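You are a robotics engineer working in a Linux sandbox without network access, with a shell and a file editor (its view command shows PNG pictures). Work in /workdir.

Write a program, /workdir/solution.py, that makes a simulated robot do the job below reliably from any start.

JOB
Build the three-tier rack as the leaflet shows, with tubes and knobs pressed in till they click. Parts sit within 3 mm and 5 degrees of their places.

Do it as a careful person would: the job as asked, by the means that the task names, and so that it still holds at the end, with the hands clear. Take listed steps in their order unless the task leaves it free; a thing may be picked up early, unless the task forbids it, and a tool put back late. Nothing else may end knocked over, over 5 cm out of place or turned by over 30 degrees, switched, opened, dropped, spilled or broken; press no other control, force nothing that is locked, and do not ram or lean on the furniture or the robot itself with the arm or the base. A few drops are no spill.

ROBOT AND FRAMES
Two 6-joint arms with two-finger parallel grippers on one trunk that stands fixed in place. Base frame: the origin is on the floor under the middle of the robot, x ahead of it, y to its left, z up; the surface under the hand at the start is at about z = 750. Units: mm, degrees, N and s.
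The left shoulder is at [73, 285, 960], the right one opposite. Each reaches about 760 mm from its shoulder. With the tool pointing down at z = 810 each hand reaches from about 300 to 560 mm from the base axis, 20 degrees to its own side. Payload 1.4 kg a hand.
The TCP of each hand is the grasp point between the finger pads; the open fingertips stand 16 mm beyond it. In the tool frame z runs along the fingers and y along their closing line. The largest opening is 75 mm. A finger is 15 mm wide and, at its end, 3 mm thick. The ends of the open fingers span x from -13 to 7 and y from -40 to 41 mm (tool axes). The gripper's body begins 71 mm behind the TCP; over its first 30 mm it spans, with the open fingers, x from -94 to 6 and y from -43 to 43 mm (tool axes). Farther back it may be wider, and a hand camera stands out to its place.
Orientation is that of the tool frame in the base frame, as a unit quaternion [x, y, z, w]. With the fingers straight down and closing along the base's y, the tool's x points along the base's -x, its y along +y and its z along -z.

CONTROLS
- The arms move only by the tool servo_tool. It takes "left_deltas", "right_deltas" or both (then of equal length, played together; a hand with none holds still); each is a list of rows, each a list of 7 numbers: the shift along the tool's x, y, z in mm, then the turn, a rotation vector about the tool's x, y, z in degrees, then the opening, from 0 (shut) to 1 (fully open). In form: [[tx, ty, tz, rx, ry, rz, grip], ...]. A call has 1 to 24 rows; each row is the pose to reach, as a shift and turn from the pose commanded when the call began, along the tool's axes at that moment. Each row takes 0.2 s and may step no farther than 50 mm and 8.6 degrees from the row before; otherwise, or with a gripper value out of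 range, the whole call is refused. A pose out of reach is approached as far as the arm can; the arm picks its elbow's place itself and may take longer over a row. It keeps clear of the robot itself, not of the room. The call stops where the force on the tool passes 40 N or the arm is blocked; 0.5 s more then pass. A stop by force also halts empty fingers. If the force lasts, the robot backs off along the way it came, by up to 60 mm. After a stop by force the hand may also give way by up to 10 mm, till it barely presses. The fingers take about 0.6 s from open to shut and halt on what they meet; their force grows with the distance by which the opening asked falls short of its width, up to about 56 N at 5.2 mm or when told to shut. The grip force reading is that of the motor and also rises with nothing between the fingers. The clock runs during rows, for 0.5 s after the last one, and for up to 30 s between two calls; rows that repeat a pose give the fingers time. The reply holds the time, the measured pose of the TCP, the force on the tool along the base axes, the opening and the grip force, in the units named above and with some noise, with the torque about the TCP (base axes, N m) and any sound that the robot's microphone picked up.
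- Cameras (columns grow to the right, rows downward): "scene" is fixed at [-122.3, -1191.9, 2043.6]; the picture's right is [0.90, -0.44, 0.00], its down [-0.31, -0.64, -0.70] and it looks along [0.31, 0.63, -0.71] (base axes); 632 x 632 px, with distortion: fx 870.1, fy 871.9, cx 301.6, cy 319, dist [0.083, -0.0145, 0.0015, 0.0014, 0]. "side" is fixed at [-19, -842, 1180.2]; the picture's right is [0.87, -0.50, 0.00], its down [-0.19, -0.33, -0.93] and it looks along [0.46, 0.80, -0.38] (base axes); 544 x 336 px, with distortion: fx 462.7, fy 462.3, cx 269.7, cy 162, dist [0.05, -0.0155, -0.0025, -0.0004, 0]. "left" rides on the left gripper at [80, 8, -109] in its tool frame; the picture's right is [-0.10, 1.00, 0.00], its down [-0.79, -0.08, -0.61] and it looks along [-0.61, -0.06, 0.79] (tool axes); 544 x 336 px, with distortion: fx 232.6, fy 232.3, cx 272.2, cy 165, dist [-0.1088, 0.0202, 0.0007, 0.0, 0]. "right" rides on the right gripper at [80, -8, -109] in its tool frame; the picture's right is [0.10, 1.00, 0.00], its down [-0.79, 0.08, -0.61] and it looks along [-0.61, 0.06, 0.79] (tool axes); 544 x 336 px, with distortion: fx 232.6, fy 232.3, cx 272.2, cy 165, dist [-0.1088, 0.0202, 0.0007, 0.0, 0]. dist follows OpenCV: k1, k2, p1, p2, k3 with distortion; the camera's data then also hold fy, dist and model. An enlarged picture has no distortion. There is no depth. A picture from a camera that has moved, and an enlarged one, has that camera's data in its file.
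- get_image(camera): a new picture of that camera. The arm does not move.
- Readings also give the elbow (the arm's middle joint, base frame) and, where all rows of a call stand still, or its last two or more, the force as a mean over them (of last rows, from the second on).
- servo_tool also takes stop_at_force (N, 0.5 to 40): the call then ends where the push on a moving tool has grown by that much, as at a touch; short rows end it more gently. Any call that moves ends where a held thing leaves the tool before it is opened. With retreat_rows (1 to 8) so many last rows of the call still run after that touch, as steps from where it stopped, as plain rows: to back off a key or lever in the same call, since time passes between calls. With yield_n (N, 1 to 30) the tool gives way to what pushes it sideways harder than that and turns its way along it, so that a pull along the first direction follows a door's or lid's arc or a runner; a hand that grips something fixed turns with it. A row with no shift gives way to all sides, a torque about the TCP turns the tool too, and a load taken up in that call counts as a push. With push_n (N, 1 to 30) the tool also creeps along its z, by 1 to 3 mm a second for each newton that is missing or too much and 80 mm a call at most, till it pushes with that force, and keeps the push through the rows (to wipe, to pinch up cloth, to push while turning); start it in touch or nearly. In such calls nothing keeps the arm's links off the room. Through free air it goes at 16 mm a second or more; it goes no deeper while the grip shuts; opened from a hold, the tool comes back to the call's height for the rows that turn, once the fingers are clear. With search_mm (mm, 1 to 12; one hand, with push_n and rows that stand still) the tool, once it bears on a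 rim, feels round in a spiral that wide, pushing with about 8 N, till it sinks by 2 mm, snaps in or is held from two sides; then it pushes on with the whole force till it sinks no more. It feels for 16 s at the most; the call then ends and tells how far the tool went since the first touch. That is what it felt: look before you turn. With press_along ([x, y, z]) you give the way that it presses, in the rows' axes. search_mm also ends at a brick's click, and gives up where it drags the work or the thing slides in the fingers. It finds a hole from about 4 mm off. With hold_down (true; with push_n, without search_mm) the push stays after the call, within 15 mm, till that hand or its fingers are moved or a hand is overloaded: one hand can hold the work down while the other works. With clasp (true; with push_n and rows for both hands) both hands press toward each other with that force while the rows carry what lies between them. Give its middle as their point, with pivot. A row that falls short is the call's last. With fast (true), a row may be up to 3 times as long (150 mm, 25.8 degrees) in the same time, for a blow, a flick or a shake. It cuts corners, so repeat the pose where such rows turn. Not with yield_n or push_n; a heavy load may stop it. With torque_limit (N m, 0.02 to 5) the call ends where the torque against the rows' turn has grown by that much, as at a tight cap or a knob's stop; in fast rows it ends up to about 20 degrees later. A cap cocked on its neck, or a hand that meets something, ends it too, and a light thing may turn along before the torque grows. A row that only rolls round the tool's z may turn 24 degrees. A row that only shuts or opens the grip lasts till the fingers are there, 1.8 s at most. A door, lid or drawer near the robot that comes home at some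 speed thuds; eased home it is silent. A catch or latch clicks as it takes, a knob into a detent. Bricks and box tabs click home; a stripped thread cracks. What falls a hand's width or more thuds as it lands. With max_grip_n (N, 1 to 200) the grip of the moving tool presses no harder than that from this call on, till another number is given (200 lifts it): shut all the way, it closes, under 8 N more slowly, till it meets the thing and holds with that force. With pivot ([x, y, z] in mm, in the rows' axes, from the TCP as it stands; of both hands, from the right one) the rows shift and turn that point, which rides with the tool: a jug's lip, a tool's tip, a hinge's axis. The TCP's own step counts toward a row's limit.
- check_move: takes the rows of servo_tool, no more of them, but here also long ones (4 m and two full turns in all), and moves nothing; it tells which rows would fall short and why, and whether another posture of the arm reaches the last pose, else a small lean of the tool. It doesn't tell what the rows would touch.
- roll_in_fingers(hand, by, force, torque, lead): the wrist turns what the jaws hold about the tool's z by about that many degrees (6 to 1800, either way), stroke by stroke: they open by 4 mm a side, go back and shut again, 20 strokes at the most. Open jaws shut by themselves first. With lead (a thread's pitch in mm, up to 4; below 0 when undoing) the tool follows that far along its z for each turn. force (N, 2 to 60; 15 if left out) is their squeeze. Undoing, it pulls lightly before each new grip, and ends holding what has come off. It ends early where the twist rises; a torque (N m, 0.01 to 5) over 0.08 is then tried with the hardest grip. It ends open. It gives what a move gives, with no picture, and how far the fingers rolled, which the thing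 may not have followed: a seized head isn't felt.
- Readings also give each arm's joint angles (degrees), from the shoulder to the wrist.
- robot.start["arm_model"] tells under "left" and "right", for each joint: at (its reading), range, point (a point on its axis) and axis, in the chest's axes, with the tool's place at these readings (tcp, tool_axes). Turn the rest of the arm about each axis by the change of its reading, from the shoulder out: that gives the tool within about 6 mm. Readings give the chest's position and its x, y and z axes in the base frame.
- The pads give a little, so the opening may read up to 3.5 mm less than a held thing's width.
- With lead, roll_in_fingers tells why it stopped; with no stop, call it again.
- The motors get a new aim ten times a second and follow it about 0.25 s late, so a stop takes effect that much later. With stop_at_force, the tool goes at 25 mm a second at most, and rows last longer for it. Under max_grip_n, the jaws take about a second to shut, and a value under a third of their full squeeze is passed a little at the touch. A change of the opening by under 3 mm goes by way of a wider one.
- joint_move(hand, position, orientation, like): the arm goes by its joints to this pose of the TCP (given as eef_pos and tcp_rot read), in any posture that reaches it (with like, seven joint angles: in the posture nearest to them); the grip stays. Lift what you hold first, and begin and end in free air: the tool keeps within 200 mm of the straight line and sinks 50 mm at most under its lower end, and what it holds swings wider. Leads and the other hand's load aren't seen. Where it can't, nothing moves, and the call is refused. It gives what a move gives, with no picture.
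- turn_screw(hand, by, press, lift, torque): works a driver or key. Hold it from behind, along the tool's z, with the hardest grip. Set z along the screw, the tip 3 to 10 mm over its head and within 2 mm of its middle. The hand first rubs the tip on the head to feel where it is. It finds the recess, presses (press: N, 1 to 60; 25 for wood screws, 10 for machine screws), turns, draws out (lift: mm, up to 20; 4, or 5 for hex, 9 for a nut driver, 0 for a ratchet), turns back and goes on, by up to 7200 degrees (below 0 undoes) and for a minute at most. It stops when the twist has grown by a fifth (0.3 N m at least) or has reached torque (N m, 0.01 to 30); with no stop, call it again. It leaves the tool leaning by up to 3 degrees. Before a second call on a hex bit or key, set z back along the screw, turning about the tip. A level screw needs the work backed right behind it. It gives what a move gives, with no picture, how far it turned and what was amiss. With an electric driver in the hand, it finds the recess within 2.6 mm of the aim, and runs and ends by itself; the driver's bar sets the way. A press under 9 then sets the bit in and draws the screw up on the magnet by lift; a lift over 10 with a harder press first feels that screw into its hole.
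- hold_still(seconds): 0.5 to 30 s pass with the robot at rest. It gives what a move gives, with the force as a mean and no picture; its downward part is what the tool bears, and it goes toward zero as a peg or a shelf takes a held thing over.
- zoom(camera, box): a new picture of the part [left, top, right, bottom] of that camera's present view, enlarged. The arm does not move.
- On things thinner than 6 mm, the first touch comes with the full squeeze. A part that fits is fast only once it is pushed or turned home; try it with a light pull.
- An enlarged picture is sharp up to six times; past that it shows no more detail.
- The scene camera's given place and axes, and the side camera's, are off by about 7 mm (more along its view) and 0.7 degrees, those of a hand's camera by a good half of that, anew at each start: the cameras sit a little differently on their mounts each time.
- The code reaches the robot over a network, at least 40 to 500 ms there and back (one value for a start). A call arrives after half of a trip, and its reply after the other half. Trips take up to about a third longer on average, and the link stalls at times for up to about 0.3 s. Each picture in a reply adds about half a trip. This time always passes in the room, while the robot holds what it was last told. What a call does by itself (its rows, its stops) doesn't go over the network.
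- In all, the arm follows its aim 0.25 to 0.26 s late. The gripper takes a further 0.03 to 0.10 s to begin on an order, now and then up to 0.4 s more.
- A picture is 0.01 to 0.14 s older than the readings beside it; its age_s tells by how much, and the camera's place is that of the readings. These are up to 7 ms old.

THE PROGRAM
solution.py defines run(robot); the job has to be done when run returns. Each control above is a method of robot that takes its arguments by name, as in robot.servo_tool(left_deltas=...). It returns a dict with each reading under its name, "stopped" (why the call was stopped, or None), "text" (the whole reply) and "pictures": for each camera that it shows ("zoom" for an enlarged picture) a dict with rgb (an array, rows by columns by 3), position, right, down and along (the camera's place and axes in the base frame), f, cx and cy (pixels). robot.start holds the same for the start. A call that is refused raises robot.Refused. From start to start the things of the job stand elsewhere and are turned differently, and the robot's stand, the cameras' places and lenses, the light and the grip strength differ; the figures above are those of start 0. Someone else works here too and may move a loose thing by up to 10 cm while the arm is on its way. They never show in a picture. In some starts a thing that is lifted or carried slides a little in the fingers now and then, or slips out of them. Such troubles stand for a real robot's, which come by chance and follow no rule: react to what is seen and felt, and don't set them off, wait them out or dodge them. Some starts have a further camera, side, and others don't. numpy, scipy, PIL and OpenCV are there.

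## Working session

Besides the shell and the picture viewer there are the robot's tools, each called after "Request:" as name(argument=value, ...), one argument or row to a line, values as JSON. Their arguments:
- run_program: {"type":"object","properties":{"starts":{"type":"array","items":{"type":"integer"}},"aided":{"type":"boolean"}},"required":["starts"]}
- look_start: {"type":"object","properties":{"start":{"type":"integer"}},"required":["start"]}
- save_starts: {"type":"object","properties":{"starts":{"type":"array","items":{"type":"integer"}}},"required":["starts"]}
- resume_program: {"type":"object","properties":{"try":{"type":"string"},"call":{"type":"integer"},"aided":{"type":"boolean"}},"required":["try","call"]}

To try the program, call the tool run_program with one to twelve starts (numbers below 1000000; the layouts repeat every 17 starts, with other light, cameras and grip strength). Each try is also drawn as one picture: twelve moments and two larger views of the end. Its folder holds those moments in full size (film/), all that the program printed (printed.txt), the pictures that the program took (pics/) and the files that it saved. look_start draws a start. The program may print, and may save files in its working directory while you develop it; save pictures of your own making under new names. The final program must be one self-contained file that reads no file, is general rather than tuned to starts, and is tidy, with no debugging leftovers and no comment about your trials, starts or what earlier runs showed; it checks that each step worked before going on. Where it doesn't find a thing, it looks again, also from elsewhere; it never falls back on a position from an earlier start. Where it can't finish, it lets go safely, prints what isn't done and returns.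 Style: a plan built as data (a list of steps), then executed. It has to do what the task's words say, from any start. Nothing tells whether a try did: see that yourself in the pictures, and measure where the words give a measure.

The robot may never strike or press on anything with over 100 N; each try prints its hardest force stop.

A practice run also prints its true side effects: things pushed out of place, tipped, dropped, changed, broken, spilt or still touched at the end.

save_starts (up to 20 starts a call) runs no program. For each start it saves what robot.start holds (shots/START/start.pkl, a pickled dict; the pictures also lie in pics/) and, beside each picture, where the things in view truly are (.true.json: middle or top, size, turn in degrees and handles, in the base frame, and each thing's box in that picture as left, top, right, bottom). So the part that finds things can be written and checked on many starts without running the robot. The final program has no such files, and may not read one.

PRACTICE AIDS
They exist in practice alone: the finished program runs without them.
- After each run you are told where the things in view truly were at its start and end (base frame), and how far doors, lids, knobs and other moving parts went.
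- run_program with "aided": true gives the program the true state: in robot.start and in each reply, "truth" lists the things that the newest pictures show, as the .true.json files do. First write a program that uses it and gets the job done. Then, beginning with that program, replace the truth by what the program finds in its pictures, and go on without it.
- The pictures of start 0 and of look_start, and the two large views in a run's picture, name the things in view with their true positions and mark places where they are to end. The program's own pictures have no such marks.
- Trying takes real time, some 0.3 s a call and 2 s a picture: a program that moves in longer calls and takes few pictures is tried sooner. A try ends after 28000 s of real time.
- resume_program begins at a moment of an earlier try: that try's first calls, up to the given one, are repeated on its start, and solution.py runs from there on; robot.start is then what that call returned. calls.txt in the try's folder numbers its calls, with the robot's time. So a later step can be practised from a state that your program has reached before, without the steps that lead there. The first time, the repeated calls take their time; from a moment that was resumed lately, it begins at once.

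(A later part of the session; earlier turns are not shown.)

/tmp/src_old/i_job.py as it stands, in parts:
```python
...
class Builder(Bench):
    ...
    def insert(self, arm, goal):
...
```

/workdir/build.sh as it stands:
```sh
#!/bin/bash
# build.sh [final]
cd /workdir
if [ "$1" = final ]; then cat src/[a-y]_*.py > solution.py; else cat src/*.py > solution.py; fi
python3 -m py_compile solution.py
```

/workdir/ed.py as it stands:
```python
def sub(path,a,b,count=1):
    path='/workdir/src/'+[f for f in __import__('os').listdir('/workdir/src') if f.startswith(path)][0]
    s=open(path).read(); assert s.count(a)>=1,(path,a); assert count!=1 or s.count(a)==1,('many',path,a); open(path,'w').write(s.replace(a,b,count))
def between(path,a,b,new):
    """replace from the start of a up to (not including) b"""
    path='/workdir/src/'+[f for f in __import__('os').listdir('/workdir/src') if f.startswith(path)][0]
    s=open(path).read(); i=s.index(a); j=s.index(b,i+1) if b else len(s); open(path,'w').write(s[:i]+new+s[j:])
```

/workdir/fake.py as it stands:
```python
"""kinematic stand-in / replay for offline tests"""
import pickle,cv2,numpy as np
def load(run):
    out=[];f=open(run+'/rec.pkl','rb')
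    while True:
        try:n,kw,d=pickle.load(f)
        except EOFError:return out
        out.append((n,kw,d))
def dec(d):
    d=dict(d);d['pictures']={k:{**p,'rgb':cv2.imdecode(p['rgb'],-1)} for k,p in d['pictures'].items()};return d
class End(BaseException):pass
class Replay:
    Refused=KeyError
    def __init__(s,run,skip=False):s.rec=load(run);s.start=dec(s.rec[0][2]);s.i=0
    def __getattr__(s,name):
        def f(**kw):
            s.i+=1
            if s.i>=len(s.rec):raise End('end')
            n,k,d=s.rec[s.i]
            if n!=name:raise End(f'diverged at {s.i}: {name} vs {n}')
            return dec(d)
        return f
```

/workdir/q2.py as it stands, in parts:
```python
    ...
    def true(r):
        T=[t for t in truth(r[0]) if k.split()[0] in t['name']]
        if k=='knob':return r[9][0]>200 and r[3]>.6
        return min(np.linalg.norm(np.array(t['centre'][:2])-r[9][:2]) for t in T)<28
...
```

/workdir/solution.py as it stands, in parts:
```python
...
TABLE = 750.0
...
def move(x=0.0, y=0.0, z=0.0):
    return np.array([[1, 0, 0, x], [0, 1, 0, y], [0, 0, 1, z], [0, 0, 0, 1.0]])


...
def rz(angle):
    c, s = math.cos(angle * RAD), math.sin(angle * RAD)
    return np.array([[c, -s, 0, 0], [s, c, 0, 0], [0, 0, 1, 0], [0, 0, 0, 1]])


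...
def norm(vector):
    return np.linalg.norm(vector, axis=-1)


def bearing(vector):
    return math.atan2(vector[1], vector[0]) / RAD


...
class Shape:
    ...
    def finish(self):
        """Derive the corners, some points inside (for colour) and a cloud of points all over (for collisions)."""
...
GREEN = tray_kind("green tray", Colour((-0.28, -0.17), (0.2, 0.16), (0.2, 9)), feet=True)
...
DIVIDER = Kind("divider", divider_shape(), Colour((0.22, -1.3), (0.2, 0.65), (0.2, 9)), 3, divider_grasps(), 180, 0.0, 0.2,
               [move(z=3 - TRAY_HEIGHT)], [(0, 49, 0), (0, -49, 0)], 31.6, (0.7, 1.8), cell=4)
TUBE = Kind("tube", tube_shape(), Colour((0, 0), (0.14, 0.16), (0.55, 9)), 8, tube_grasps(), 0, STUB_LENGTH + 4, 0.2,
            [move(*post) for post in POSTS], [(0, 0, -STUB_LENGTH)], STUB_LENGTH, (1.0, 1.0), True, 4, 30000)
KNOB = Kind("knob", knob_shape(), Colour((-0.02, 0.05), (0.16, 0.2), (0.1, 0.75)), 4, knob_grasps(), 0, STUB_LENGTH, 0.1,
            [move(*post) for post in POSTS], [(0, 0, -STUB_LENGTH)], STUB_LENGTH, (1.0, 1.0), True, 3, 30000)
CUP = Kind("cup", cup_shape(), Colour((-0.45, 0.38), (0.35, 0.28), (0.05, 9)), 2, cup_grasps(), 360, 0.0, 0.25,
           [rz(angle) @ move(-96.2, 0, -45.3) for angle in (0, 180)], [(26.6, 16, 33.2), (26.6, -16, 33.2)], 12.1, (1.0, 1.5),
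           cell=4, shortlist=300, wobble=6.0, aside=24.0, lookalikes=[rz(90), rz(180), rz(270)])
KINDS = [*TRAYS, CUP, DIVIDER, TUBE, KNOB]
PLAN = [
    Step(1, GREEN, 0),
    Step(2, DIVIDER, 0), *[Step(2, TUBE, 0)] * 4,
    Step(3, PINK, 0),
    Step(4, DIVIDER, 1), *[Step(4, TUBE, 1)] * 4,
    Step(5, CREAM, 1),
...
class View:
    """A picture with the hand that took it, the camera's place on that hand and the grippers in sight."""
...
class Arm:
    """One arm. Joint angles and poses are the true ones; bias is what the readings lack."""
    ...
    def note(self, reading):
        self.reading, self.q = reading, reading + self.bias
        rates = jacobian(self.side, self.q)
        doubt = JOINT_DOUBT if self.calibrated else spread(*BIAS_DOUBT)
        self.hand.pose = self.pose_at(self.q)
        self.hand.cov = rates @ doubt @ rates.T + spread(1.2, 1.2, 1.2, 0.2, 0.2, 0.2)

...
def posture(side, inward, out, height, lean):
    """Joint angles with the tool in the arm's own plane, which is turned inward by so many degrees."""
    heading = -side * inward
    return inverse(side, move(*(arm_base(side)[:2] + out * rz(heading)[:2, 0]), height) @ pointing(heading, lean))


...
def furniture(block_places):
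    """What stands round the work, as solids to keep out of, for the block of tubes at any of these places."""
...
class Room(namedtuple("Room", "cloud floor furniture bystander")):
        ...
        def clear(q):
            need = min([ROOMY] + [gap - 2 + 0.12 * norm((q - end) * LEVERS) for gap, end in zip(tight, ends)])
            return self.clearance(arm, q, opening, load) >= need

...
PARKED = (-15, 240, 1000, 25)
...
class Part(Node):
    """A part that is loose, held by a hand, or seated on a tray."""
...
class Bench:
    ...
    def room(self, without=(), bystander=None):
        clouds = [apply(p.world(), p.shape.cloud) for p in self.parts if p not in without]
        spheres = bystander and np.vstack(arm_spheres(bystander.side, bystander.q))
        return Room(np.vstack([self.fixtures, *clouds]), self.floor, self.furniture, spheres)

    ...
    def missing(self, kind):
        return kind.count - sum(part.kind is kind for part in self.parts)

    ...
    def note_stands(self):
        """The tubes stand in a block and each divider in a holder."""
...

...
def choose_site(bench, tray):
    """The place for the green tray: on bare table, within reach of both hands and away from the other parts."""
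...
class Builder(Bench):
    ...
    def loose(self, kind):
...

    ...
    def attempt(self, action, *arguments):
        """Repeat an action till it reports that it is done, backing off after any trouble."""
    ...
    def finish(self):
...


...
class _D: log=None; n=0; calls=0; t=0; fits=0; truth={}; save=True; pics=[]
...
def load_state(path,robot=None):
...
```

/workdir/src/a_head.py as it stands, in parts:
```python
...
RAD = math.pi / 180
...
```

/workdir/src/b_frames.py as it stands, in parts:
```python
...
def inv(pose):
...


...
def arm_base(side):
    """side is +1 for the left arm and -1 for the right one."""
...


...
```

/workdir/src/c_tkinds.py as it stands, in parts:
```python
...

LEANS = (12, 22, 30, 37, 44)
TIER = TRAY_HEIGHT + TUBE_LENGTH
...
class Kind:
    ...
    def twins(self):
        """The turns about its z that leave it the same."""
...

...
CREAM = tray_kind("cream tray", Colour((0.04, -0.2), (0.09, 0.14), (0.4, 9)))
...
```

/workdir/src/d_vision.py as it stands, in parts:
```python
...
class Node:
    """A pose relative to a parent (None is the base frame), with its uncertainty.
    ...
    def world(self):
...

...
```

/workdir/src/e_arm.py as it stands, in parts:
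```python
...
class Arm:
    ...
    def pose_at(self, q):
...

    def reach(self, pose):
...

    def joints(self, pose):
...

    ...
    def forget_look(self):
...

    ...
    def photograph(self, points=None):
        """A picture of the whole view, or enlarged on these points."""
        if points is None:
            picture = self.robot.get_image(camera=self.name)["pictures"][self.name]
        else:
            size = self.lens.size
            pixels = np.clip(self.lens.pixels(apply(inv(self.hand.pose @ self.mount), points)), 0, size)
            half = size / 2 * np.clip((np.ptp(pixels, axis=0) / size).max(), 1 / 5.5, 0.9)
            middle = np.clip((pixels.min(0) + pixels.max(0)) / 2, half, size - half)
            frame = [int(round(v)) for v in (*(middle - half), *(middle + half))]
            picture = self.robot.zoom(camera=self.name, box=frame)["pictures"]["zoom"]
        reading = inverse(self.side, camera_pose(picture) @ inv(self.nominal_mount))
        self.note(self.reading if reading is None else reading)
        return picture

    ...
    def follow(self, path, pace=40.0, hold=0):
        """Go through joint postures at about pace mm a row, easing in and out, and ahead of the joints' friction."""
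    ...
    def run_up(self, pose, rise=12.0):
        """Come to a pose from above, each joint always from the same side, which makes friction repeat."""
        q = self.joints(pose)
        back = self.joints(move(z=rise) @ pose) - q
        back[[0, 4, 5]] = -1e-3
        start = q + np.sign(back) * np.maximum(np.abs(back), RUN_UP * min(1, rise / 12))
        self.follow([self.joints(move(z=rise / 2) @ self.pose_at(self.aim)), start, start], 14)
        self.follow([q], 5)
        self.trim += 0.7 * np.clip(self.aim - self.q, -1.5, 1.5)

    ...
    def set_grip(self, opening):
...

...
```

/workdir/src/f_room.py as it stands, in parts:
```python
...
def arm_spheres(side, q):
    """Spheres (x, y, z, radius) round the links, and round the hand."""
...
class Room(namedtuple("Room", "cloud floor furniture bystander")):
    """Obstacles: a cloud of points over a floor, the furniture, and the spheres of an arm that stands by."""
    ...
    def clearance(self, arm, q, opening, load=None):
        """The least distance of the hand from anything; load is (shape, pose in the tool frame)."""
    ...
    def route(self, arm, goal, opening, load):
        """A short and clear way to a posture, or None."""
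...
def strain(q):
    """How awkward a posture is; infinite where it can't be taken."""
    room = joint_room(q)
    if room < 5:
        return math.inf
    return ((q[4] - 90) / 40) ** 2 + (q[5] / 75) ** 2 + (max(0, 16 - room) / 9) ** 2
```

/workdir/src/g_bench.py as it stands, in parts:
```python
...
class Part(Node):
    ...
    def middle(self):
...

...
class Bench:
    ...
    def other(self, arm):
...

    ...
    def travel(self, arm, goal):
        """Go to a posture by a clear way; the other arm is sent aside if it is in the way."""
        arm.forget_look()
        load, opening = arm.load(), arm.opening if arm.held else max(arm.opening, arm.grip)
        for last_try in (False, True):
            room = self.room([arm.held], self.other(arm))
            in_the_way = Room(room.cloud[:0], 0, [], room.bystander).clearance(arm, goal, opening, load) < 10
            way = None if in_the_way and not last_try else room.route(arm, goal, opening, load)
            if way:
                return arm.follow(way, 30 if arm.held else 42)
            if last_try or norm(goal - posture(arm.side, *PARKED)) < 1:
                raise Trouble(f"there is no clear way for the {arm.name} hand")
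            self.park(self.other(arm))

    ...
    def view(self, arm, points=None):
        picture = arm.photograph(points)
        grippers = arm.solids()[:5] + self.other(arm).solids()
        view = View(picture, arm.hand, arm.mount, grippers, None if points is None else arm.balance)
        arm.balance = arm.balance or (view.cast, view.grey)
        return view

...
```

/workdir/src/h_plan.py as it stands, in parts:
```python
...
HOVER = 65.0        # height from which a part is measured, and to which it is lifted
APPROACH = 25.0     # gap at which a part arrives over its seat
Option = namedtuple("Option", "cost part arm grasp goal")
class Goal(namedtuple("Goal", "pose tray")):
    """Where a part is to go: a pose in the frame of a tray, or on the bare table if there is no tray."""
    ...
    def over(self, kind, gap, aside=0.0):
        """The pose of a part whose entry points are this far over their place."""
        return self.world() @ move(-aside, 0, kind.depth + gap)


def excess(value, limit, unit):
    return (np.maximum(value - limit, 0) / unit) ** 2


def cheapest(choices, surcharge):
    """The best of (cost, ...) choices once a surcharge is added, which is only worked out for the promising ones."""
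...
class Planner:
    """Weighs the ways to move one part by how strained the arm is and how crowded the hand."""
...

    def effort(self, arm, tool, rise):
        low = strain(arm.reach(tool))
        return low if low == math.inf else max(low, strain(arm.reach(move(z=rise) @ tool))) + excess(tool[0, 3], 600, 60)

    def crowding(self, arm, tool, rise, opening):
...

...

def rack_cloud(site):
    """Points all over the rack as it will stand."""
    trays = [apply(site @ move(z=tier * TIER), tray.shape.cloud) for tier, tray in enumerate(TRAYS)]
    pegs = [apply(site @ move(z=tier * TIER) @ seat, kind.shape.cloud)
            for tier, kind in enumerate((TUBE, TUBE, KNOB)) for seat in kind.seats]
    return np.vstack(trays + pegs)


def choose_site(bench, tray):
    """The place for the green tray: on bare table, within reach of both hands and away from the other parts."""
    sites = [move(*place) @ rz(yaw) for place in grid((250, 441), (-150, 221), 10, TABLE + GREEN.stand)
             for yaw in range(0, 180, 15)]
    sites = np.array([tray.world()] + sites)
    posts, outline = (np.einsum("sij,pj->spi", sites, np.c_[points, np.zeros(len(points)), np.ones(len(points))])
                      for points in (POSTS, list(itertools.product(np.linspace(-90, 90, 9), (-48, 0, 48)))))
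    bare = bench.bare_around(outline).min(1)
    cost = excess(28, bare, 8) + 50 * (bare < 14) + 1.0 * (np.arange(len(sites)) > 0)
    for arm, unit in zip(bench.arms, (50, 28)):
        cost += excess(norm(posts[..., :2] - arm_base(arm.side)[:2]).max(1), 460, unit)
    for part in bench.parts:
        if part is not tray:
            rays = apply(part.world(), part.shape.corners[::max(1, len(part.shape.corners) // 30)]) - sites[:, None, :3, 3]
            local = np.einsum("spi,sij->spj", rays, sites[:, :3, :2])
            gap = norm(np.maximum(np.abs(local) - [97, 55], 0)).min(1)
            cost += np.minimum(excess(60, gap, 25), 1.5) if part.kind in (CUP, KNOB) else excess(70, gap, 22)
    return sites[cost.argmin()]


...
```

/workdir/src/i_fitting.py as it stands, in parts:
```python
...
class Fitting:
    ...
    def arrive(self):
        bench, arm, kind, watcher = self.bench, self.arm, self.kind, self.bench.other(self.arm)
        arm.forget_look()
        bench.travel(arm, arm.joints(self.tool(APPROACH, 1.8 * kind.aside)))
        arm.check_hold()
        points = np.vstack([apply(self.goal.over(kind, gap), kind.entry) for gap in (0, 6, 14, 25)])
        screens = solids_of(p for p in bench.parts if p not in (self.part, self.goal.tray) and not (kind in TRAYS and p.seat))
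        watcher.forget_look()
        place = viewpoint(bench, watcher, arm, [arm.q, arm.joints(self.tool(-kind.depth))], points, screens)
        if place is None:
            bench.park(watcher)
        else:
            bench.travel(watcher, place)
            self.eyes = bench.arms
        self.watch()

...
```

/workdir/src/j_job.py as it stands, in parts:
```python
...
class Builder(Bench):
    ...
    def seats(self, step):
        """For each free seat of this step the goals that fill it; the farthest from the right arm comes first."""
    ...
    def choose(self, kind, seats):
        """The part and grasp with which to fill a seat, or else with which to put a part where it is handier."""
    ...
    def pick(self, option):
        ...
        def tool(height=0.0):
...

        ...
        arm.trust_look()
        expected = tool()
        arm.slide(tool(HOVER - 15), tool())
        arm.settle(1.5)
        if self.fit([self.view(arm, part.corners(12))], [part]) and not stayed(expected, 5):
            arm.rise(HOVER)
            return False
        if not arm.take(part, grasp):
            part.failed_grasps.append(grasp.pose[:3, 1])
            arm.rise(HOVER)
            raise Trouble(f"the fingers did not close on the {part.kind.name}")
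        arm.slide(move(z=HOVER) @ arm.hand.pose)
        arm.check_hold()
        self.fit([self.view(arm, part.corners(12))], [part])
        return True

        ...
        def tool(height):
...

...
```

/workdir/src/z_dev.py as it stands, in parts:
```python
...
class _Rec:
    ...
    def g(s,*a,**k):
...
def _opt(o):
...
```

```bash
cd /workdir && cat > dry.py <<'E'
"""dry.py LAYOUT... : kinematic dry run of the plan (no vision) on true layouts with random knobs"""
import sys,os,json,time;os.makedirs('/tmp/w',exist_ok=True);os.chdir('/tmp/w');sys.path.insert(0,'/workdir')
import solution as S
from solution import *
import pickle
S._D.save=False;S._D.stop=99;S._save=lambda *a:None;S.draw_map=lambda *a:None
V=os.environ.get('V');LOG=[]
def L(*a):
    t=' '.join(map(str,a));LOG.append(t)
    if V and (V=='2' or not t.startswith(('travel','grip','watch','push','picked'))):print(t[:200],flush=True)
S.L=L
ref=pickle.load(open('/workdir/dryref.pkl','rb'))
def make(n,seed):
    st=pickle.load(open(f'/workdir/shots/{n}/start.pkl','rb'))
    class R:start=st;Refused=KeyError
    b=Builder(R);T=json.load(open(f'/workdir/shots/{n}/pics/000_scene.true.json'))['things']
    sh=np.mean([t['centre'] for t in T if 'tube' in t['name']],0)[:2]-[532.5,-350]
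    for t in T:
        k=[k for k in KINDS if k.name.split()[0] in t['name']];k=DIVIDER if 'divider' in t['name'] else k[0]
        z={TUBE:772,DIVIDER:758,CUP:750}.get(k,796);P=move(*t['centre'][:2],z)@rz(t['yaw'])
        if k is DIVIDER:P=move(*t['centre'][:2],z)@rz(90)
        if k is CUP:P=P@move(-4)
        b.parts.append(Part(k,P))
    rng=np.random.default_rng(seed*100+n);b.note_stands()
    while b.missing(KNOB):
        p=rng.uniform((300,-450),(690,-60))
        if p[0]>630 and p[1]>-280:continue
        p+=sh
        if norm(b.room().cloud[:,:2]-p).min()>24:b.parts.append(Part(KNOB,move(*p,768)))
    b.space=cv2.warpAffine(ref,np.float32([[1,0,sh[0]/5],[0,1,sh[1]/5]]),ref.shape[::-1])
    b.floor=TABLE+55;b.furniture=furniture([sh+[532.5,-350]])
    for a in b.arms:a.calibrated=True;a.note(posture(a.side,*PARKED));a.aim=a.q;a.command=a.q
    return b
ROWS=[0]
def send(s,cs):
    cs=list(cs);ROWS[0]+=len(cs)+3;s.command=cs[-1]
    s.opening=s.grip if s.grip>0 else s.grasp.width-1
    if not getattr(s,'pushing',0):s.note(cs[-1])
Arm.send=send;Arm.command_for=lambda s,q:q
def push(s,f,p):s.heard=True
Arm.push=push
Bench.view=lambda s,a,p=None:ROWS.__setitem__(0,ROWS[0]+2)
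Bench.fit=lambda s,*a,**k:True
ov=S.viewpoint;NOVIEW=[]
def vp(*a):
    r=ov(*a)
    if r is None:NOVIEW.append(S._D.n)
    return r
S.viewpoint=vp
if __name__=='__main__':
  for n in map(int,sys.argv[1:]):
    LOG.clear();NOVIEW.clear();ROWS[0]=0;t=time.time();b=make(n,int(os.environ.get('SEED',0)));S._D.n=-1;res='ok'
    try:
        b.site=choose_site(b,b.loose(GREEN)[0]);b.attempt(b.clear_site)
        for step in PLAN:b.attempt(b.fill_seat,step)
        b.finish()
    except Trouble as e:res='FAIL'
    costs=[(l.split()[1][:2]+l.split(' cost ')[0].split()[-1][0].upper()+l.split(' cost ')[1].split()[0]+('*' if 'TABLE' in l else '')) for l in LOG if l.startswith('PICK')]
    print(n,res,'step',S._D.n,f'{time.time()-t:.0f}s sim {ROWS[0]*.2:.0f}s site',b.site[:2,3],f'{bearing(b.site[:3,0]):.0f}','noview',NOVIEW,' '.join(costs),set(l[8:] for l in LOG if l.startswith('TROUBLE')),flush=True)
E
python3 - <<'E'
import sys;sys.path.insert(0,'/workdir')
import solution as S,glob,pickle,numpy as np,cv2
from fake import *
sp=[]
for r,sh in (('016_start3',0),('016_start7',0),('016_start6',150),('016_start4',50)):
    b=S.load_state(sorted(glob.glob(f'runs/{r}/state_*'))[0])[2]
    sp.append(np.roll(b.space>0,-sh//5,0))
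bare=(np.mean(sp,0)>=.5).astype(np.uint8);bare[-30:]=0
space=5*cv2.distanceTransform(np.pad(bare,1),cv2.DIST_L2,5)[1:-1,1:-1];pickle.dump(space,open('dryref.pkl','wb'))
for r in ('016_start8','016_start6','016_start2'):
    out={'left':[],'right':[]}
    for n,kw,d in load('runs/'+r):
        if n=='get_image':
            v=S.View(dec(d)['pictures'][kw['camera']],None,None);out[kw['camera']].append(int(v.grey))
    print(r,out)
E
time V=1 python3 dry.py 0
```

```text
016_start8 {'left': [95, 93, 113, 98, 113, 110, 122, 111, 118, 93, 101, 120, 108, 98], 'right': [94, 104, 95, 102, 105, 106, 95, 108, 93, 107, 112, 110, 103]}
016_start6 {'left': [100, 102, 108, 105, 133, 119, 126, 102, 111, 96, 139, 115, 126, 100], 'right': [117, 114, 133, 120, 131, 128, 123, 111, 122, 140, 134]}
016_start2 {'left': [90, 90, 91, 101, 135, 120, 118, 98], 'right': [105, 122, 98, 124, 117, 140, 112, 97]}
site [340. -40. 796.] 29.999999999999996
PICK cup at [ 353.   70.  774.] left cost 3.1 pick [ 364.    50.   788.4] hd 11 lean 22 place [ 386.7  399.7  788.4] hd -30 lean 22 TABLE
PICK cup at [313. -79. 774.] left cost 3.0 pick [ 319.5 -101.   788.4] hd 24 lean 22 place [ 242.3   83.2  788.4] hd -60 lean 22 TABLE
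======== STEP 0 green tray 0
PICK green tray at [500. -53. 773.] right cost 2.5 pick [ 529.9 -106.   783.4] hd 1 lean 22 place [391.9 -71.8 783.4] hd 30 lean 22 TABLE
======== STEP 1 divider 0
PICK divider at [ 345. -280.  781.] right cost 3.9 pick [ 343.3 -280.   796.8] hd 0 lean 12 place [340.8 -41.4 795.8] hd 120 lean 12 seat
======== STEP 2 tube 0
PICK tube at [ 505. -266.  809.] right cost 2.8 pick [ 503.9 -266.2  828.8] hd 10 lean 22 place [ 393.8   35.7  848.8] hd 50 lean 22 seat
======== STEP 3 tube 0
PICK tube at [ 560. -266.  809.] right cost 3.2 pick [ 558.9 -266.2  828.8] hd 10 lean 22 place [432.6 -31.6 848.8] hd 30 lean 22 seat
======== STEP 4 tube 0
PICK tube at [ 505. -322.  809.] right cost 3.3 pick [ 503.9 -321.8  828.8] hd -10 lean 22 place [245.7 -49.8 848.8] hd 50 lean 22 seat
======== STEP 5 tube 0
PICK tube at [ 560. -322.  809.] right cost 3.6 pick [ 558.9 -321.8  828.8] hd -10 lean 22 place [ 284.5 -117.1  848.8] hd 30 lean 22 seat
======== STEP 6 pink tray 0
PICK pink tray at [ 564.  156.  777.] left cost 3.8 pick [ 553.3  228.8  783.4] hd 6 lean 22 place [402.2  -0.7 892.4] hd -60 lean 22 seat
======== STEP 7 divider 1
PICK divider at [ 345. -350.  781.] right cost 4.7 pick [ 342.  -350.   796.4] hd -0 lean 22 place [341.5 -42.6 908.4] hd 120 lean 22 seat
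======== STEP 8 tube 1
PICK tube at [ 505. -378.  809.] right cost 3.8 pick [ 503.9 -377.8  828.8] hd -10 lean 22 place [ 393.8   35.7  961.8] hd 50 lean 22 seat
======== STEP 9 tube 1
PICK tube at [ 560. -378.  809.] right cost 4.0 pick [ 558.9 -377.8  828.8] hd -10 lean 22 place [432.6 -31.6 961.8] hd 30 lean 22 seat
======== STEP 10 tube 1
PICK tube at [ 505. -434.  809.] right cost 4.3 pick [ 503.9 -433.8  828.8] hd -10 lean 22 place [245.7 -49.8 961.8] hd 50 lean 22 seat
======== STEP 11 tube 1
PICK tube at [ 560. -434.  809.] right cost 4.5 pick [ 558.9 -433.8  828.8] hd -10 lean 22 place [ 284.5 -117.1  961.8] hd 30 lean 22 seat
======== STEP 12 cream tray 1
PICK cream tray at [ 400.  215.  777.] left cost 3.6 pick [ 397.   141.5  783.4] hd 0 lean 22 place [ 274.8  -74.2 1005.4] hd -60 lean 22 seat
======== STEP 13 divider 2
TROUBLE Trouble('there is no way to take a divider to its place') fill_seat|choose
Starting over: there is no way to take a divider to its place
TROUBLE Trouble('there is no way to take a divider to its place') fill_seat|choose
Starting over: there is no way to take a divider to its place
TROUBLE Trouble('there is no way to take a divider to its place') fill_seat|choose
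Starting over: there is no way to take a divider to its place
TROUBLE Trouble('there is no way to take a divider to its place') fill_seat|choose
Starting over: there is no way to take a divider to its place
TROUBLE Trouble('there is no way to take a divider to its place') fill_seat|choose
Starting over: there is no way to take a divider to its place
TROUBLE Trouble('there is no way to take a divider to its place') fill_seat|choose
Starting over: there is no way to take a divider to its place
TROUBLE Trouble('there is no way to take a divider to its place') fill_seat|choose
Starting over: there is no way to take a divider to its place
TROUBLE Trouble('there is no way to take a divider to its place') fill_seat|choose
Starting over: there is no way to take a divider to its place
0 FAIL step 13 11s sim 498s site [340. -40.] -150 noview [] cuL3.1* cuL3.0* grR2.5* diR3.9 tuR2.8 tuR3.2 tuR3.3 tuR3.6 piL3.8 diR4.7 tuR3.8 tuR4.0 tuR4.3 tuR4.5 crL3.6 {"Trouble('there is no way to take a divider to its place') fill_seat|choose"}
real	0m11.595s
user	0m11.630s
sys	0m0.156s
```

```bash
cd /workdir && python3 - <<'E'
from ed import *
sub('g_','''        arm.balance = arm.balance or (view.cast, view.grey)
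''','''        if points is None:
            arm.balance = (arm.balance[0] if arm.balance else view.cast, view.grey)
''')
E
./build.sh; cat > /tmp/w/t.py <<'E'
import sys;sys.path.insert(0,'/workdir')
from dry import *
b=make(0,0);Lf,Rt=b.arms
def ease(kind,tier,arms,site):
    p=Planner(Part(kind,np.eye(4)),b.room());out=[]
    for seat in kind.seats:
        tw=kind.twins() if kind.period else [np.eye(4)]
        out.append(min(g.cost+p.effort(a,site@move(z=tier*TIER)@seat@t@g.pose,kind.depth+APPROACH) for a in arms for t in tw for g in kind.grasps))
    return max(out)
for x,y in [(280,-100),(280,0),(280,80),(340,-100),(340,-40),(340,40),(340,120),(400,-100),(400,0),(400,80),(450,-50)]:
    print((x,y),'brg',round(bearing(np.array([x,y])-arm_base(-1)[:2])),' | '.join(f'{yaw}: '+' '.join(f'{min(99,ease(k,t,a,move(x,y,796)@rz(yaw))):.1f}' for k,t,a in ((DIVIDER,2,[Rt]),(CREAM,1,[Lf]),(TUBE,1,[Rt]),(KNOB,2,[Rt]),(CUP,2,[Rt]),(CUP,2,[Lf]))) for yaw in (60,90,120,150,180)))
E
time python3 /tmp/w/t.py
```

```text
(280, -100) brg 42 60: 99.0 0.8 0.0 0.3 0.5 3.1 | 90: 1.3 0.3 0.0 0.3 0.4 2.1 | 120: 0.3 0.2 0.0 0.3 0.3 1.9 | 150: 0.4 0.4 0.0 0.3 0.5 2.2 | 180: 1.9 0.7 0.0 0.3 0.4 2.8
(280, 0) brg 54 60: 99.0 0.4 0.0 0.5 0.3 0.8 | 90: 2.8 0.3 0.0 0.4 0.6 0.6 | 120: 0.5 0.1 0.0 0.3 0.8 0.3 | 150: 0.3 0.1 0.0 0.3 0.3 0.3 | 180: 0.9 0.5 0.0 0.3 0.9 0.9
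(280, 80) brg 60 60: 99.0 0.3 0.9 1.9 1.9 0.4 | 90: 99.0 0.4 0.9 1.9 1.7 0.5 | 120: 1.2 0.1 0.3 1.9 2.4 0.2 | 150: 0.3 0.1 0.3 0.9 0.3 0.2 | 180: 1.2 0.4 0.3 1.9 2.4 0.5
(340, -100) brg 36 60: 99.0 0.7 0.0 0.3 0.4 99.0 | 90: 0.8 0.7 0.0 0.3 0.8 99.0 | 120: 0.3 0.3 0.0 0.3 0.2 99.0 | 150: 0.5 0.5 0.0 0.3 0.8 99.0 | 180: 2.8 0.9 0.0 0.3 0.7 99.0
(340, -40) brg 43 60: 99.0 0.5 0.0 0.9 0.3 1.4 | 90: 1.5 0.6 0.0 0.9 0.7 1.9 | 120: 0.3 0.1 0.0 0.3 0.5 1.9 | 150: 0.4 0.1 0.0 0.3 0.6 2.0 | 180: 1.9 0.8 0.0 0.9 0.6 2.0
(340, 40) brg 51 60: 99.0 0.3 0.9 1.9 1.9 0.5 | 90: 3.3 0.6 0.9 1.9 1.9 0.7 | 120: 0.6 0.1 0.3 1.7 1.4 0.3 | 150: 0.3 0.1 0.3 0.9 0.4 0.3 | 180: 1.6 0.5 0.9 1.9 2.0 0.6
(340, 120) brg 56 60: 99.0 0.4 2.3 99.0 99.0 0.1 | 90: 99.0 0.5 3.1 99.0 99.0 0.9 | 120: 2.3 0.1 1.9 99.0 99.0 0.6 | 150: 1.3 0.1 1.0 99.0 1.5 0.3 | 180: 2.5 0.2 1.9 99.0 99.0 1.0
(400, -100) brg 30 60: 4.9 1.3 0.3 0.9 0.4 99.0 | 90: 0.6 1.1 0.0 0.9 1.6 99.0 | 120: 0.3 0.3 0.0 0.3 0.3 99.0 | 150: 0.6 0.4 0.0 0.9 1.6 99.0 | 180: 4.6 1.6 0.3 0.9 0.5 99.0
(400, 0) brg 41 60: 99.0 0.6 0.9 2.2 2.0 1.2 | 90: 1.9 0.9 0.9 1.9 2.7 2.7 | 120: 0.5 0.1 0.3 1.9 1.2 2.0 | 150: 0.7 0.1 0.5 1.9 1.3 1.9 | 180: 3.1 0.7 0.9 2.0 2.5 2.5
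(400, 80) brg 48 60: 99.0 0.4 99.0 99.0 99.0 0.4 | 90: 99.0 0.5 99.0 99.0 99.0 1.7 | 120: 2.1 0.2 1.9 99.0 99.0 1.0 | 150: 2.0 0.1 1.9 99.0 2.2 0.9 | 180: 99.0 0.3 2.8 99.0 99.0 1.1
(450, -50) brg 33 60: 99.0 1.2 1.1 99.0 2.1 3.4 | 90: 1.4 1.5 0.9 2.2 3.2 99.0 | 120: 0.5 0.4 0.3 1.9 0.4 99.0 | 150: 1.2 0.3 0.9 1.9 2.8 99.0 | 180: 99.0 1.2 1.2 99.0 2.2 99.0
real	0m3.703s
user	0m3.692s
sys	0m0.093s
```

```bash
cd /workdir && python3 - <<'E'
from ed import *
sub('h_','''    for arm, unit in zip(bench.arms, (50, 28)):''','''    rays = sites[:, :2, 3] - arm_base(-1)[:2]
    cost += excess(np.arcsin(np.abs((rays * sites[:, :2, 0]).sum(1)) / norm(rays)) / RAD, 10, 14)
    for arm, unit in zip(bench.arms, (50, 28)):''')
sub('h_','''on bare table, within reach of both hands and away from the other parts."""''','''on bare table, broadside to the right arm, in reach of both and clear of other parts."""''')
E
./build.sh; (python3 dry.py 0 1 2 3 4 5 6 7 8 | grep -v Starting > /tmp/w/a.txt &  python3 dry.py 9 10 11 12 13 14 15 16 | grep -v Starting > /tmp/w/b.txt; wait); cat /tmp/w/a.txt /tmp/w/b.txt
```

```text
Still running in the background as job /tmp/bash_jobs.1000/94399ef2877f (pid 4995).
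```

```bash
cat /tmp/w/a.txt /tmp/w/b.txt; ps aux | grep dry.py | head
```

```text
9 ok step 20 59s sim 782s site [ 340.   40.] 135 noview [] cuR4.0* cuR2.4* grL2.8* diR2.9 tuR3.1 tuR3.4 tuR3.6 tuR3.8 piL4.9 diR3.5 tuR4.3 tuR4.3 tuR4.6 tuR4.8 crL3.4 diR5.0 knR5.7 knR8.6 knR8.5 knR8.7 cuR5.0 cuR10.2* cuR6.3 set()
10 FAIL step 18 33s sim 678s site [ 340.   10.] 135 noview [] cuL2.7* grL2.1* diR2.2 tuR2.4 tuR2.8 tuR2.9 tuR3.2 piL5.4 diR2.8 tuR3.3 tuR3.6 tuR3.8 tuR4.1 crL5.1 diR4.5 knR7.4 knR7.6 knR8.2 knR10.4 cuR3.7 {"Trouble('the right hand cannot reach that far') fill_seat|run|enter|line_up|run_up|joints"}
11 ok step 20 33s sim 761s site [ 340.    0.] 135 noview [] cuR2.7* grL2.8* diR2.5 tuR2.7 tuR3.1 tuR3.2 tuR3.5 piL5.0 diR3.1 tuR3.7 tuR4.0 tuR4.2 tuR4.4 crL4.9 diR4.6 knR5.6 knR7.5 knR8.4 knR11.1 cuR4.4 cuL7.3* cuR4.5 set()
12 FAIL step 13 15s sim 445s site [ 280.   80.] -30 noview [] grL1.4* diR2.2 tuR2.4 tuR2.7 tuR2.8 tuR3.2 piL5.4 diR2.7 tuR3.4 tuR3.7 tuR3.6 tuR4.0 crL4.7 {"Trouble('there is no way to take a divider to its place') fill_seat|choose"}
13 FAIL step 18 57s sim 708s site [ 340.   10.] 135 noview [] cuL2.9* cuR4.6* grL1.7* diR2.2 tuR2.4 tuR2.8 tuR2.9 tuR3.2 piL5.6 diR2.8 tuR3.3 tuR3.6 tuR3.8 tuR4.1 crL5.3 diR4.5 knL5.2 knR7.7 knR9.7 knR7.4 cuR3.7 {"Trouble('the right hand cannot reach that far') fill_seat|run|enter|line_up|run_up|joints"}
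14 FAIL step 13 23s sim 501s site [ 280.   40.] 165 noview [] cuL2.9* grL3.0* diR2.6 tuR2.7 tuR3.2 tuR3.2 tuR3.6 piL5.1 diR3.4 tuR3.6 tuR3.9 tuR4.1 tuR4.5 crL5.1 {"Trouble('there is no way to take a divider to its place') fill_seat|choose"}
15 FAIL step 19 65s sim 788s site [ 340.   10.] 135 noview [] cuR2.1* knL4.6* knR4.9* grL2.3* diR2.2 tuR2.4 tuR2.8 tuR2.9 tuR3.2 piL4.8 diR2.8 tuR3.3 tuR3.6 tuR3.8 tuR4.1 crL5.2 diR4.5 knL7.2 knR8.6 knL7.5 knL7.5 cuR4.7 cuL7.0* cuR3.8 {"Trouble('the right hand cannot reach that far') fill_seat|run|enter|line_up|run_up|joints"}
16 ok step 20 57s sim 797s site [ 350.    0.] -45 noview [] knL5.6* grL1.9* diR2.2 tuR2.3 tuR2.7 tuR2.7 tuR3.1 piL4.9 diR2.7 tuR3.2 tuR3.5 tuR3.7 tuR4.0 crL5.6 diR4.4 knL7.1 knR7.2 knL7.2 knR10.1 cuL7.9* cuR6.5 cuL7.2* cuR4.1 set()
agent     5143  0.0  0.0   4320  2640 ?        S    06:59   0:00 grep dry.py
```

```bash
cd /workdir && kill -- -$(cat /tmp/bash_jobs.1000/94399ef2877f/pid); sleep 1; cat /tmp/w/a.txt; cat > /tmp/w/t.py <<'E'
import sys;sys.path.insert(0,'/workdir')
from dry import *
b=make(12,0);b.site=choose_site(b,b.loose(GREEN)[0]);b.attempt(b.clear_site)
for s in PLAN[:13]:b.attempt(b.fill_seat,s)
p=b.loose(DIVIDER)[0];pl=Planner(p,b.room([p]));print(p.middle())
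for a in b.arms:
  for g in DIVIDER.grasps:
    e=pl.effort(a,p.world()@g.pose,HOVER)
    if e<99:print(a.name,round(g.cost,1),round(e,1),pl.crowding(a,p.world()@g.pose,HOVER,22),[(pl.effort(a,go.world()@g.pose,56.6),a.reach(go.world()@g.pose)) for go in b.seats(PLAN[13])[0]])
E
timeout 100 python3 /tmp/w/t.py
```

```text
0 ok step 20 44s sim 802s site [340. -10.] 150 noview [] cuL8.6* cuL3.2* grL2.8* diR2.9 tuR3.1 tuR3.4 tuR3.5 tuR3.9 piL4.2 diR3.6 tuR4.0 tuR4.3 tuR4.6 tuR4.8 crL4.2 diR5.0 knR5.7 knR6.9 knR6.5 knR8.8 cuR4.7 cuL10.0* cuR6.8 set()
1 FAIL step 13 27s sim 495s site [ 290.   90.] -30 noview [] cuL5.6* knL4.9* grL2.5* diR2.3 tuR2.4 tuR2.7 tuR2.8 tuR3.2 piL7.5 diR2.8 tuR3.4 tuR3.7 tuR3.6 tuR3.9 crL4.0 {"Trouble('there is no way to take a divider to its place') fill_seat|choose"}
2 FAIL step 18 52s sim 689s site [ 320.   80.] -30 noview [] knL6.0* grL2.8* diR2.2 tuR2.3 tuR2.7 tuR3.0 tuR3.1 piL8.6 diR2.7 tuR3.4 tuR3.7 tuR3.6 tuR3.9 crL4.8 diR4.2 knR7.4 knR7.7 knR8.3 knR8.8 cuL13.4* cuR6.4 {"Trouble('the right hand cannot reach that far') fill_seat|run|arrive|joints"}
3 ok step 20 62s sim 784s site [340. -10.] -45 noview [] knL5.0* grL2.0* diR2.8 tuR3.1 tuR3.4 tuR3.6 tuR3.8 piL5.0 diR3.6 tuR4.0 tuR4.3 tuR4.6 tuR4.8 crL4.8 diR5.0 knR5.6 knR6.7 knR7.0 knR8.5 cuL4.9* cuR4.7 cuL5.7* cuR3.6 set()
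4 FAIL step 18 36s sim 685s site [ 340.   10.] -45 noview [] cuL2.8* grL2.6* diR2.6 tuR2.8 tuR3.2 tuR3.3 tuR3.6 piL4.4 diR3.2 tuR3.8 tuR4.0 tuR4.3 tuR4.5 crL4.7 diR4.7 knR5.5 knR8.5 knR10.7 knR11.7 cuR4.1 {"Trouble('the right hand cannot reach that far') fill_seat|run|enter|line_up|run_up|joints"}
5 FAIL step 18 193s sim 619s site [ 340.   10.] 135 noview [] grL1.3* diR2.2 tuR2.4 tuR2.8 tuR2.9 tuR3.2 piL5.3 diR2.8 tuR3.3 tuR3.6 tuR3.8 tuR4.1 crL5.1 diR4.5 knL5.9 knR6.2 knR7.7 knR9.0 cuR8.7* cuR8.7* cuR8.7* cuR8.7* cuR8.7* cuR8.7* cuR8.7* cuR8.7* {"Trouble('there is no clear way for the right hand') fill_seat|pick|travel"}
6 ok step 20 64s sim 827s site [ 330.   30.] 150 noview [] knL4.7* knL6.2* grL2.4* diR2.0 tuR2.3 tuR2.7 tuR2.8 tuR3.1 piL5.7 diR2.6 tuR3.4 tuR3.5 tuR3.6 tuR3.9 crL3.5 diR4.2 knL7.4 knL7.4 knR8.2 knR8.3 cuL7.6* cuR7.7 cuL11.1* cuR6.6 set()
7 ok step 20 29s sim 783s site [ 330.   20.] -30 noview [] cuR3.2* grR3.6* diR3.2 tuR3.4 tuR3.7 tuR3.9 tuR4.2 piL4.9 diR3.9 tuR4.4 tuR4.6 tuR4.9 tuR5.1 crL2.9 diR5.3 knL6.3 knR7.9 knR8.4 knR8.3 cuR5.1 cuR10.2* cuR6.6 set()
8 FAIL step 19 90s sim 743s site [ 280.   10.] -15 noview [] cuL1.7* grL2.8* diR2.5 tuR2.5 tuR2.9 tuR2.9 tuR3.3 piL4.8 diR3.1 tuR3.4 tuR3.7 tuR3.9 tuR4.2 crL4.3 diR5.9 knR6.3 knR7.2 knR8.0 knR8.3 cuL8.4 {"Trouble('there is no way to take a cup to its place') fill_seat|choose"}
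[ 295. -220.  781.]
right 0.4 0.1 0.00031028821289950253 [(inf, array([59.9, 46.1, 28.4, 93.4, 90. , -0.1])), (inf, None)]
right 0.0 0.5 0.12504841887841311 [(np.float64(inf), array([59.9, 28. , 60.2, 69.8, 90. , -0.1])), (inf, None)]bash: kill: (-4995) - No such process
```

```bash
cd /workdir && python3 - <<'E'
from ed import *
sub('c_tk','LEANS = (12, 22, 30, 37, 44)','LEANS = (12, 21, 26, 31, 37, 44)')
between('h_','    def effort(self','def rack_cloud','''    def effort(self, arm, tool, *lift):
        worst = strain(arm.reach(tool))
        for shift in {lift, (0, 0, lift[2])} if worst < math.inf else ():
            worst = max(worst, strain(arm.reach(move(*shift) @ tool)))
        return worst + excess(tool[0, 3], 600, 60)

    def crowding(self, arm, tool, opening, *lift):
        gap = math.inf
        for share in (0, 1 / 3, 1):
            q = arm.reach(move(*np.multiply(lift, share)) @ tool)
            gap = min(gap, -1 if q is None else self.room.clearance(arm, q, opening))
            if gap < 1.5:
                return math.inf
        return excess(14, gap, 5)

    def best(self, arms, grasps, start, goals):
        """The best option from a start (None if the part is in hand) to one of the goals, or None."""
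        kind, choices = self.part.kind, []
        ends = [(goal, goal.world(), np.rint(goal.arrival(kind) - goal.world())[:3, 3]) for goal in goals]
        for arm, grasp in itertools.product(arms, grasps):
            cost = grasp.cost + 2 * sum(a is arm and axis @ grasp.pose[:3, 1] > 0.9 for a, axis in self.part.failed_grasps)
            cost += 0 if start is None else self.effort(arm, start @ grasp.pose, 0, 0, HOVER)
            if cost < math.inf:
                choices += [(cost + self.effort(arm, pose @ grasp.pose, *lift), arm, grasp, goal, pose, lift)
                            for goal, pose, lift in ends]

        def surcharge(arm, grasp, _, pose, lift):
            cost = 0 if start is None else self.crowding(arm, start @ grasp.pose, grasp.opening, 0, 0, HOVER)
            return cost if cost == math.inf else cost + self.crowding(arm, pose @ grasp.pose, grasp.opening, *lift)

        best = cheapest(choices, surcharge)
        return best and Option(best[0], self.part, *best[1:4])


''')
sub('h_','''        return self.world() @ move(-aside, 0, kind.depth + gap)
''','''        return self.world() @ move(-aside, 0, kind.depth + gap)

    def arrival(self, kind):
        return self.over(kind, APPROACH, 1.8 * kind.aside) if self.tray else move(z=HOVER) @ self.pose
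''')
sub('i_','arm.joints(self.tool(APPROACH, 1.8 * kind.aside))','arm.joints(self.goal.arrival(kind) @ inv(self.part.pose))')
sub('e_','''        self.follow([self.joints(move(z=rise / 2) @ self.pose_at(self.aim)), start, start], 14)
''','''        here = self.pose_at(self.aim)
        self.follow([self.joints(move(z=max(0, pose[2, 3] + rise / 2 - here[2, 3])) @ here), start, start], 14)
''')
sub('j_','''        arm.forget_look()
        self.travel(arm, arm.joints(tool(HOVER)))
        arm.set_grip(grasp.opening)
''','''        arm.forget_look()
        try:
            self.travel(arm, arm.joints(tool(HOVER)))
        except Trouble:
            part.failed_grasps.append((arm, grasp.pose[:3, 1]))
            raise
        arm.set_grip(grasp.opening)
''')
sub('j_','''            part.failed_grasps.append(grasp.pose[:3, 1])
''','''            part.failed_grasps.append((arm, grasp.pose[:3, 1]))
''')
sub('h_','''    return sites[cost.argmin()]
''','''    planners = [Planner(part, Room(np.zeros((0, 3)), TABLE, [], None)) for part in bench.parts if part.kind is DIVIDER]

    def surcharge(site):
        """The top tray's divider is the farthest reach, and it cannot be put down to be gripped anew."""
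        goals = [Goal(DIVIDER.seats[0] @ twin, Node(site @ move(z=2 * TIER), None)) for twin in DIVIDER.twins()]
        options = [planner.best(bench.arms, DIVIDER.grasps, planner.part.world(), goals) for planner in planners]
        return max([option.cost if option else 20 for option in options], default=0) / 2

    return cheapest([(cost[i], sites[i]) for i in np.argsort(cost)[:400]], surcharge)[1]
''')
E
./build.sh; cat > /tmp/w/t.py <<'E'
import sys;sys.path.insert(0,'/workdir')
from dry import *
b=make(5,0);b.site=move(340,10,796)@rz(135);b.attempt(b.clear_site)
for s in PLAN[:18]:b.attempt(b.fill_seat,s)
o=b.choose(CUP,b.seats(PLAN[18]));print(S._opt(o));a=o.arm
q=a.joints(move(z=HOVER)@o.part.world()@o.grasp.pose);r=b.room([],b.other(a));print(q,a.aim,a.opening,r.clearance(a,q,a.opening),r.clearance(a,a.aim,a.opening),arm_spheres(-1,q)[0])
t=time.time();print(r.route(a,q,a.opening,None),time.time()-t)
E
timeout 300 python3 /tmp/w/t.py
```

```text
cup at [ 253.  295.  774.] right cost 8.4 pick [ 230.1  300.   786.8] hd 64 lean 44 place [556.  -70.4 786.8] hd 60 lean 44 TABLE
[ 75.7  57.4  56.9  22.2  98.1   8.5] [ 35.4   8.   75.6  65.4  90.2   0.3] 36 7.371685633624651 26.89173970739348 [[  64.9 -280.6  960.    55. ]
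 [  83.2 -208.7 1007.4   55. ]
 [ 101.5 -136.9 1054.7   55. ]
 [ 119.7  -65.  1102.1   55. ]
 [ 135.    -4.9 1090.5   55. ]
 [ 150.3   55.2 1078.9   55. ]
 [ 165.6  115.2 1067.3   55. ]
 [ 180.8  175.3 1055.7   60. ]
 [ 193.3  224.6 1001.9   68. ]]
None 2.130384922027588
```

```bash
cd /workdir && python3 - <<'E'
from ed import *
sub('c_tk','LEANS = (12, 21, 26, 31, 37, 44)','LEANS = (-8, 2, 12, 21, 26, 31, 37, 44)')
sub('f_','(max(0, 16 - room) / 9) ** 2','(max(0, 16 - room) / 9) ** 2 + (max(0, q[0] - 62) / 6) ** 2')
E
./build.sh; cat > dryall.sh <<'E'
#!/bin/bash
cd /workdir; for n in ${@:-0 1 2 3 4 5 6 7 8 9 10 11 12 13 14 15 16}; do echo $n; done | xargs -P2 -I{} sh -c 'timeout 250 python3 dry.py {} 2>&1 | grep -v "^Starting" | tail -3 || echo {} timeout' | sed 's/ diR[0-9.]* tuR[0-9.]* tuR[0-9.]* tuR[0-9.]* tuR[0-9.]*//g'
E
chmod +x dryall.sh; ./dryall.sh
```

```text
Still running in the background as job /tmp/bash_jobs.1000/966767fbb438 (pid 5206).
```

```bash
cat /tmp/bash_jobs.1000/966767fbb438/stdout
```

```text
0 ok step 20 52s sim 792s site [340. -10.] 150 noview [] cuL8.8* cuR4.9* grL2.8* piL4.2 crL4.3 diR4.8 knR5.6 knR7.0 knR6.2 knR8.8 cuR5.6 cuL11.9* cuR7.6 set()
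1 FAIL step 19 137s sim 718s site [ 280.   80.] -30 noview [] cuL5.9* knL4.9* grL2.6* diR2.2 tuL2.4 tuR4.1 tuR2.8 tuR4.8 piL7.6 crL4.0 diR5.3 knR6.3 knR9.0 knR8.9 knL9.6 cuR6.9 {"Trouble('there is no way to take a cup to its place') fill_seat|choose"}
3 ok step 20 64s sim 785s site [340. -10.] -45 noview [] knR4.9* grL1.9* piL5.0 crL4.7 diR4.7 knR5.7 knR6.7 knR6.8 knL9.1 cuL5.5* cuR5.2 cuL7.6* cuR5.5 set()
2 FAIL step 19 161s sim 717s site [ 320.   80.] -30 noview [] knR6.5* grL2.7* piL7.9 crL4.8 diR4.3 knR7.4 knR7.9 knR8.4 knR9.1 cuL15.5* cuR8.5 {"Trouble('there is no way to take a cup to its place') fill_seat|choose"}
4 ok step 20 64s sim 751s site [ 340.   10.] -45 noview [] cuL5.0* grL2.6* piL4.4 crL4.8 diR4.4 knR5.4 knR8.5 knR10.7 knR11.7 cuR5.3 cuL11.0* cuR7.4 set()
5 FAIL step 19 87s sim 687s site [ 340.   10.] 135 noview [] grL1.3* piL5.3 crL5.2 diR3.9 knL5.9 knR6.3 knR7.7 knR9.1 cuL9.3* cuR7.3 {"Trouble('there is no way to take a cup to its place') fill_seat|choose"}
7 ok step 20 30s sim 756s site [ 330.   20.] -30 noview [] cuR4.6* grR3.6* piL4.9 crL2.9 diR5.2 knL7.4 knR8.0 knR8.1 knR8.4 cuR7.2 cuR8.9* cuR6.2 set()
6 ok step 20 76s sim 802s site [ 330.   30.] 150 noview [] knL4.4* knR5.7* grL2.4* piL5.7 crL3.5 diR3.8 knL7.4 knL7.3 knR7.8 knR8.1 cuL11.5* cuR7.0 cuL13.0* cuR9.6 set()
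8 ok step 20 42s sim 821s site [280. -10.] -30 noview [] cuL3.0* knL4.7* grL2.7* piL5.3 crL5.2 diR5.0 knR6.0 knL7.5 knR7.4 knR8.5 cuL7.1* cuL6.5 cuL8.2* cuR5.3 set()
9 ok step 20 57s sim 781s site [ 340.   40.] 135 noview [] cuR4.4* cuR2.8* grL2.8* piL4.9 crL3.4 diR5.2 knR5.7 knR8.5 knR8.1 knR8.7 cuR5.8 cuR13.6* cuR9.7 set()
10 ok step 20 38s sim 759s site [ 340.   10.] 135 noview [] cuR3.8* grL2.1* piL5.4 crL5.3 diR3.9 knR7.4 knR7.7 knR7.9 knR10.4 cuR5.7 cuL10.3* cuR7.3 set()
11 ok step 20 38s sim 755s site [ 340.    0.] 135 noview [] cuR3.4* grL2.8* piL5.0 crL4.8 diR4.2 knR5.7 knR7.5 knR8.5 knR11.1 cuR6.6 cuL11.1* cuR7.5 set()
12 ok step 20 62s sim 775s site [ 280.   80.] -30 noview [] grL1.4* diR2.2 tuL2.4 tuR4.1 tuR2.8 tuR4.8 piL5.4 crL4.6 diR5.3 knL4.7 knL5.4 knR5.4 knL6.5 cuL10.9* cuR4.9 cuL18.8* cuR15.5 {"Trouble('there is no clear way for the right hand') fill_seat|run|arrive|travel"}
13 FAIL step 19 88s sim 744s site [ 340.   10.] 135 noview [] cuL8.2* cuR5.8* grL1.7* piL5.6 crL5.4 diR3.9 knL5.2 knR7.7 knR9.7 knR7.5 cuR7.4 cuL15.4* cuR6.6 cuR8.6 cuR10.6 cuR12.6 cuR14.6 cuR16.6 {"Trouble('there is no clear way for the left hand') fill_seat|set_down|travel", "Trouble('there is no clear way for the left hand') fill_seat|pick|travel|park|travel"}
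14 FAIL step 18 80s sim 696s site [ 280.   10.] 150 noview [] cuL4.1* knL4.6* grL2.9* piL5.1 crL5.2 diR5.2 knR6.4 knR6.9 knR7.4 knL9.7 cuL8.5 {"Trouble('there is no clear way for the left hand') fill_seat|run|arrive|travel"}
15 ok step 20 62s sim 795s site [ 340.   10.] 135 noview [] cuL2.9* knL4.4* knL4.7* grL2.3* piL4.8 crL5.3 diR3.9 knL7.5 knR8.5 knL7.6 knL9.4 cuR5.4 cuL10.4* cuR7.3 set()
16 ok step 20 64s sim 816s site [ 350.    0.] -45 noview [] knL6.1* grL1.9* piL4.9 crL5.6 diR3.8 knL7.1 knR7.2 knL7.5 knR10.1 cuL9.5* cuR6.2 cuL13.2* cuL10.5* cuR7.7 set()
```

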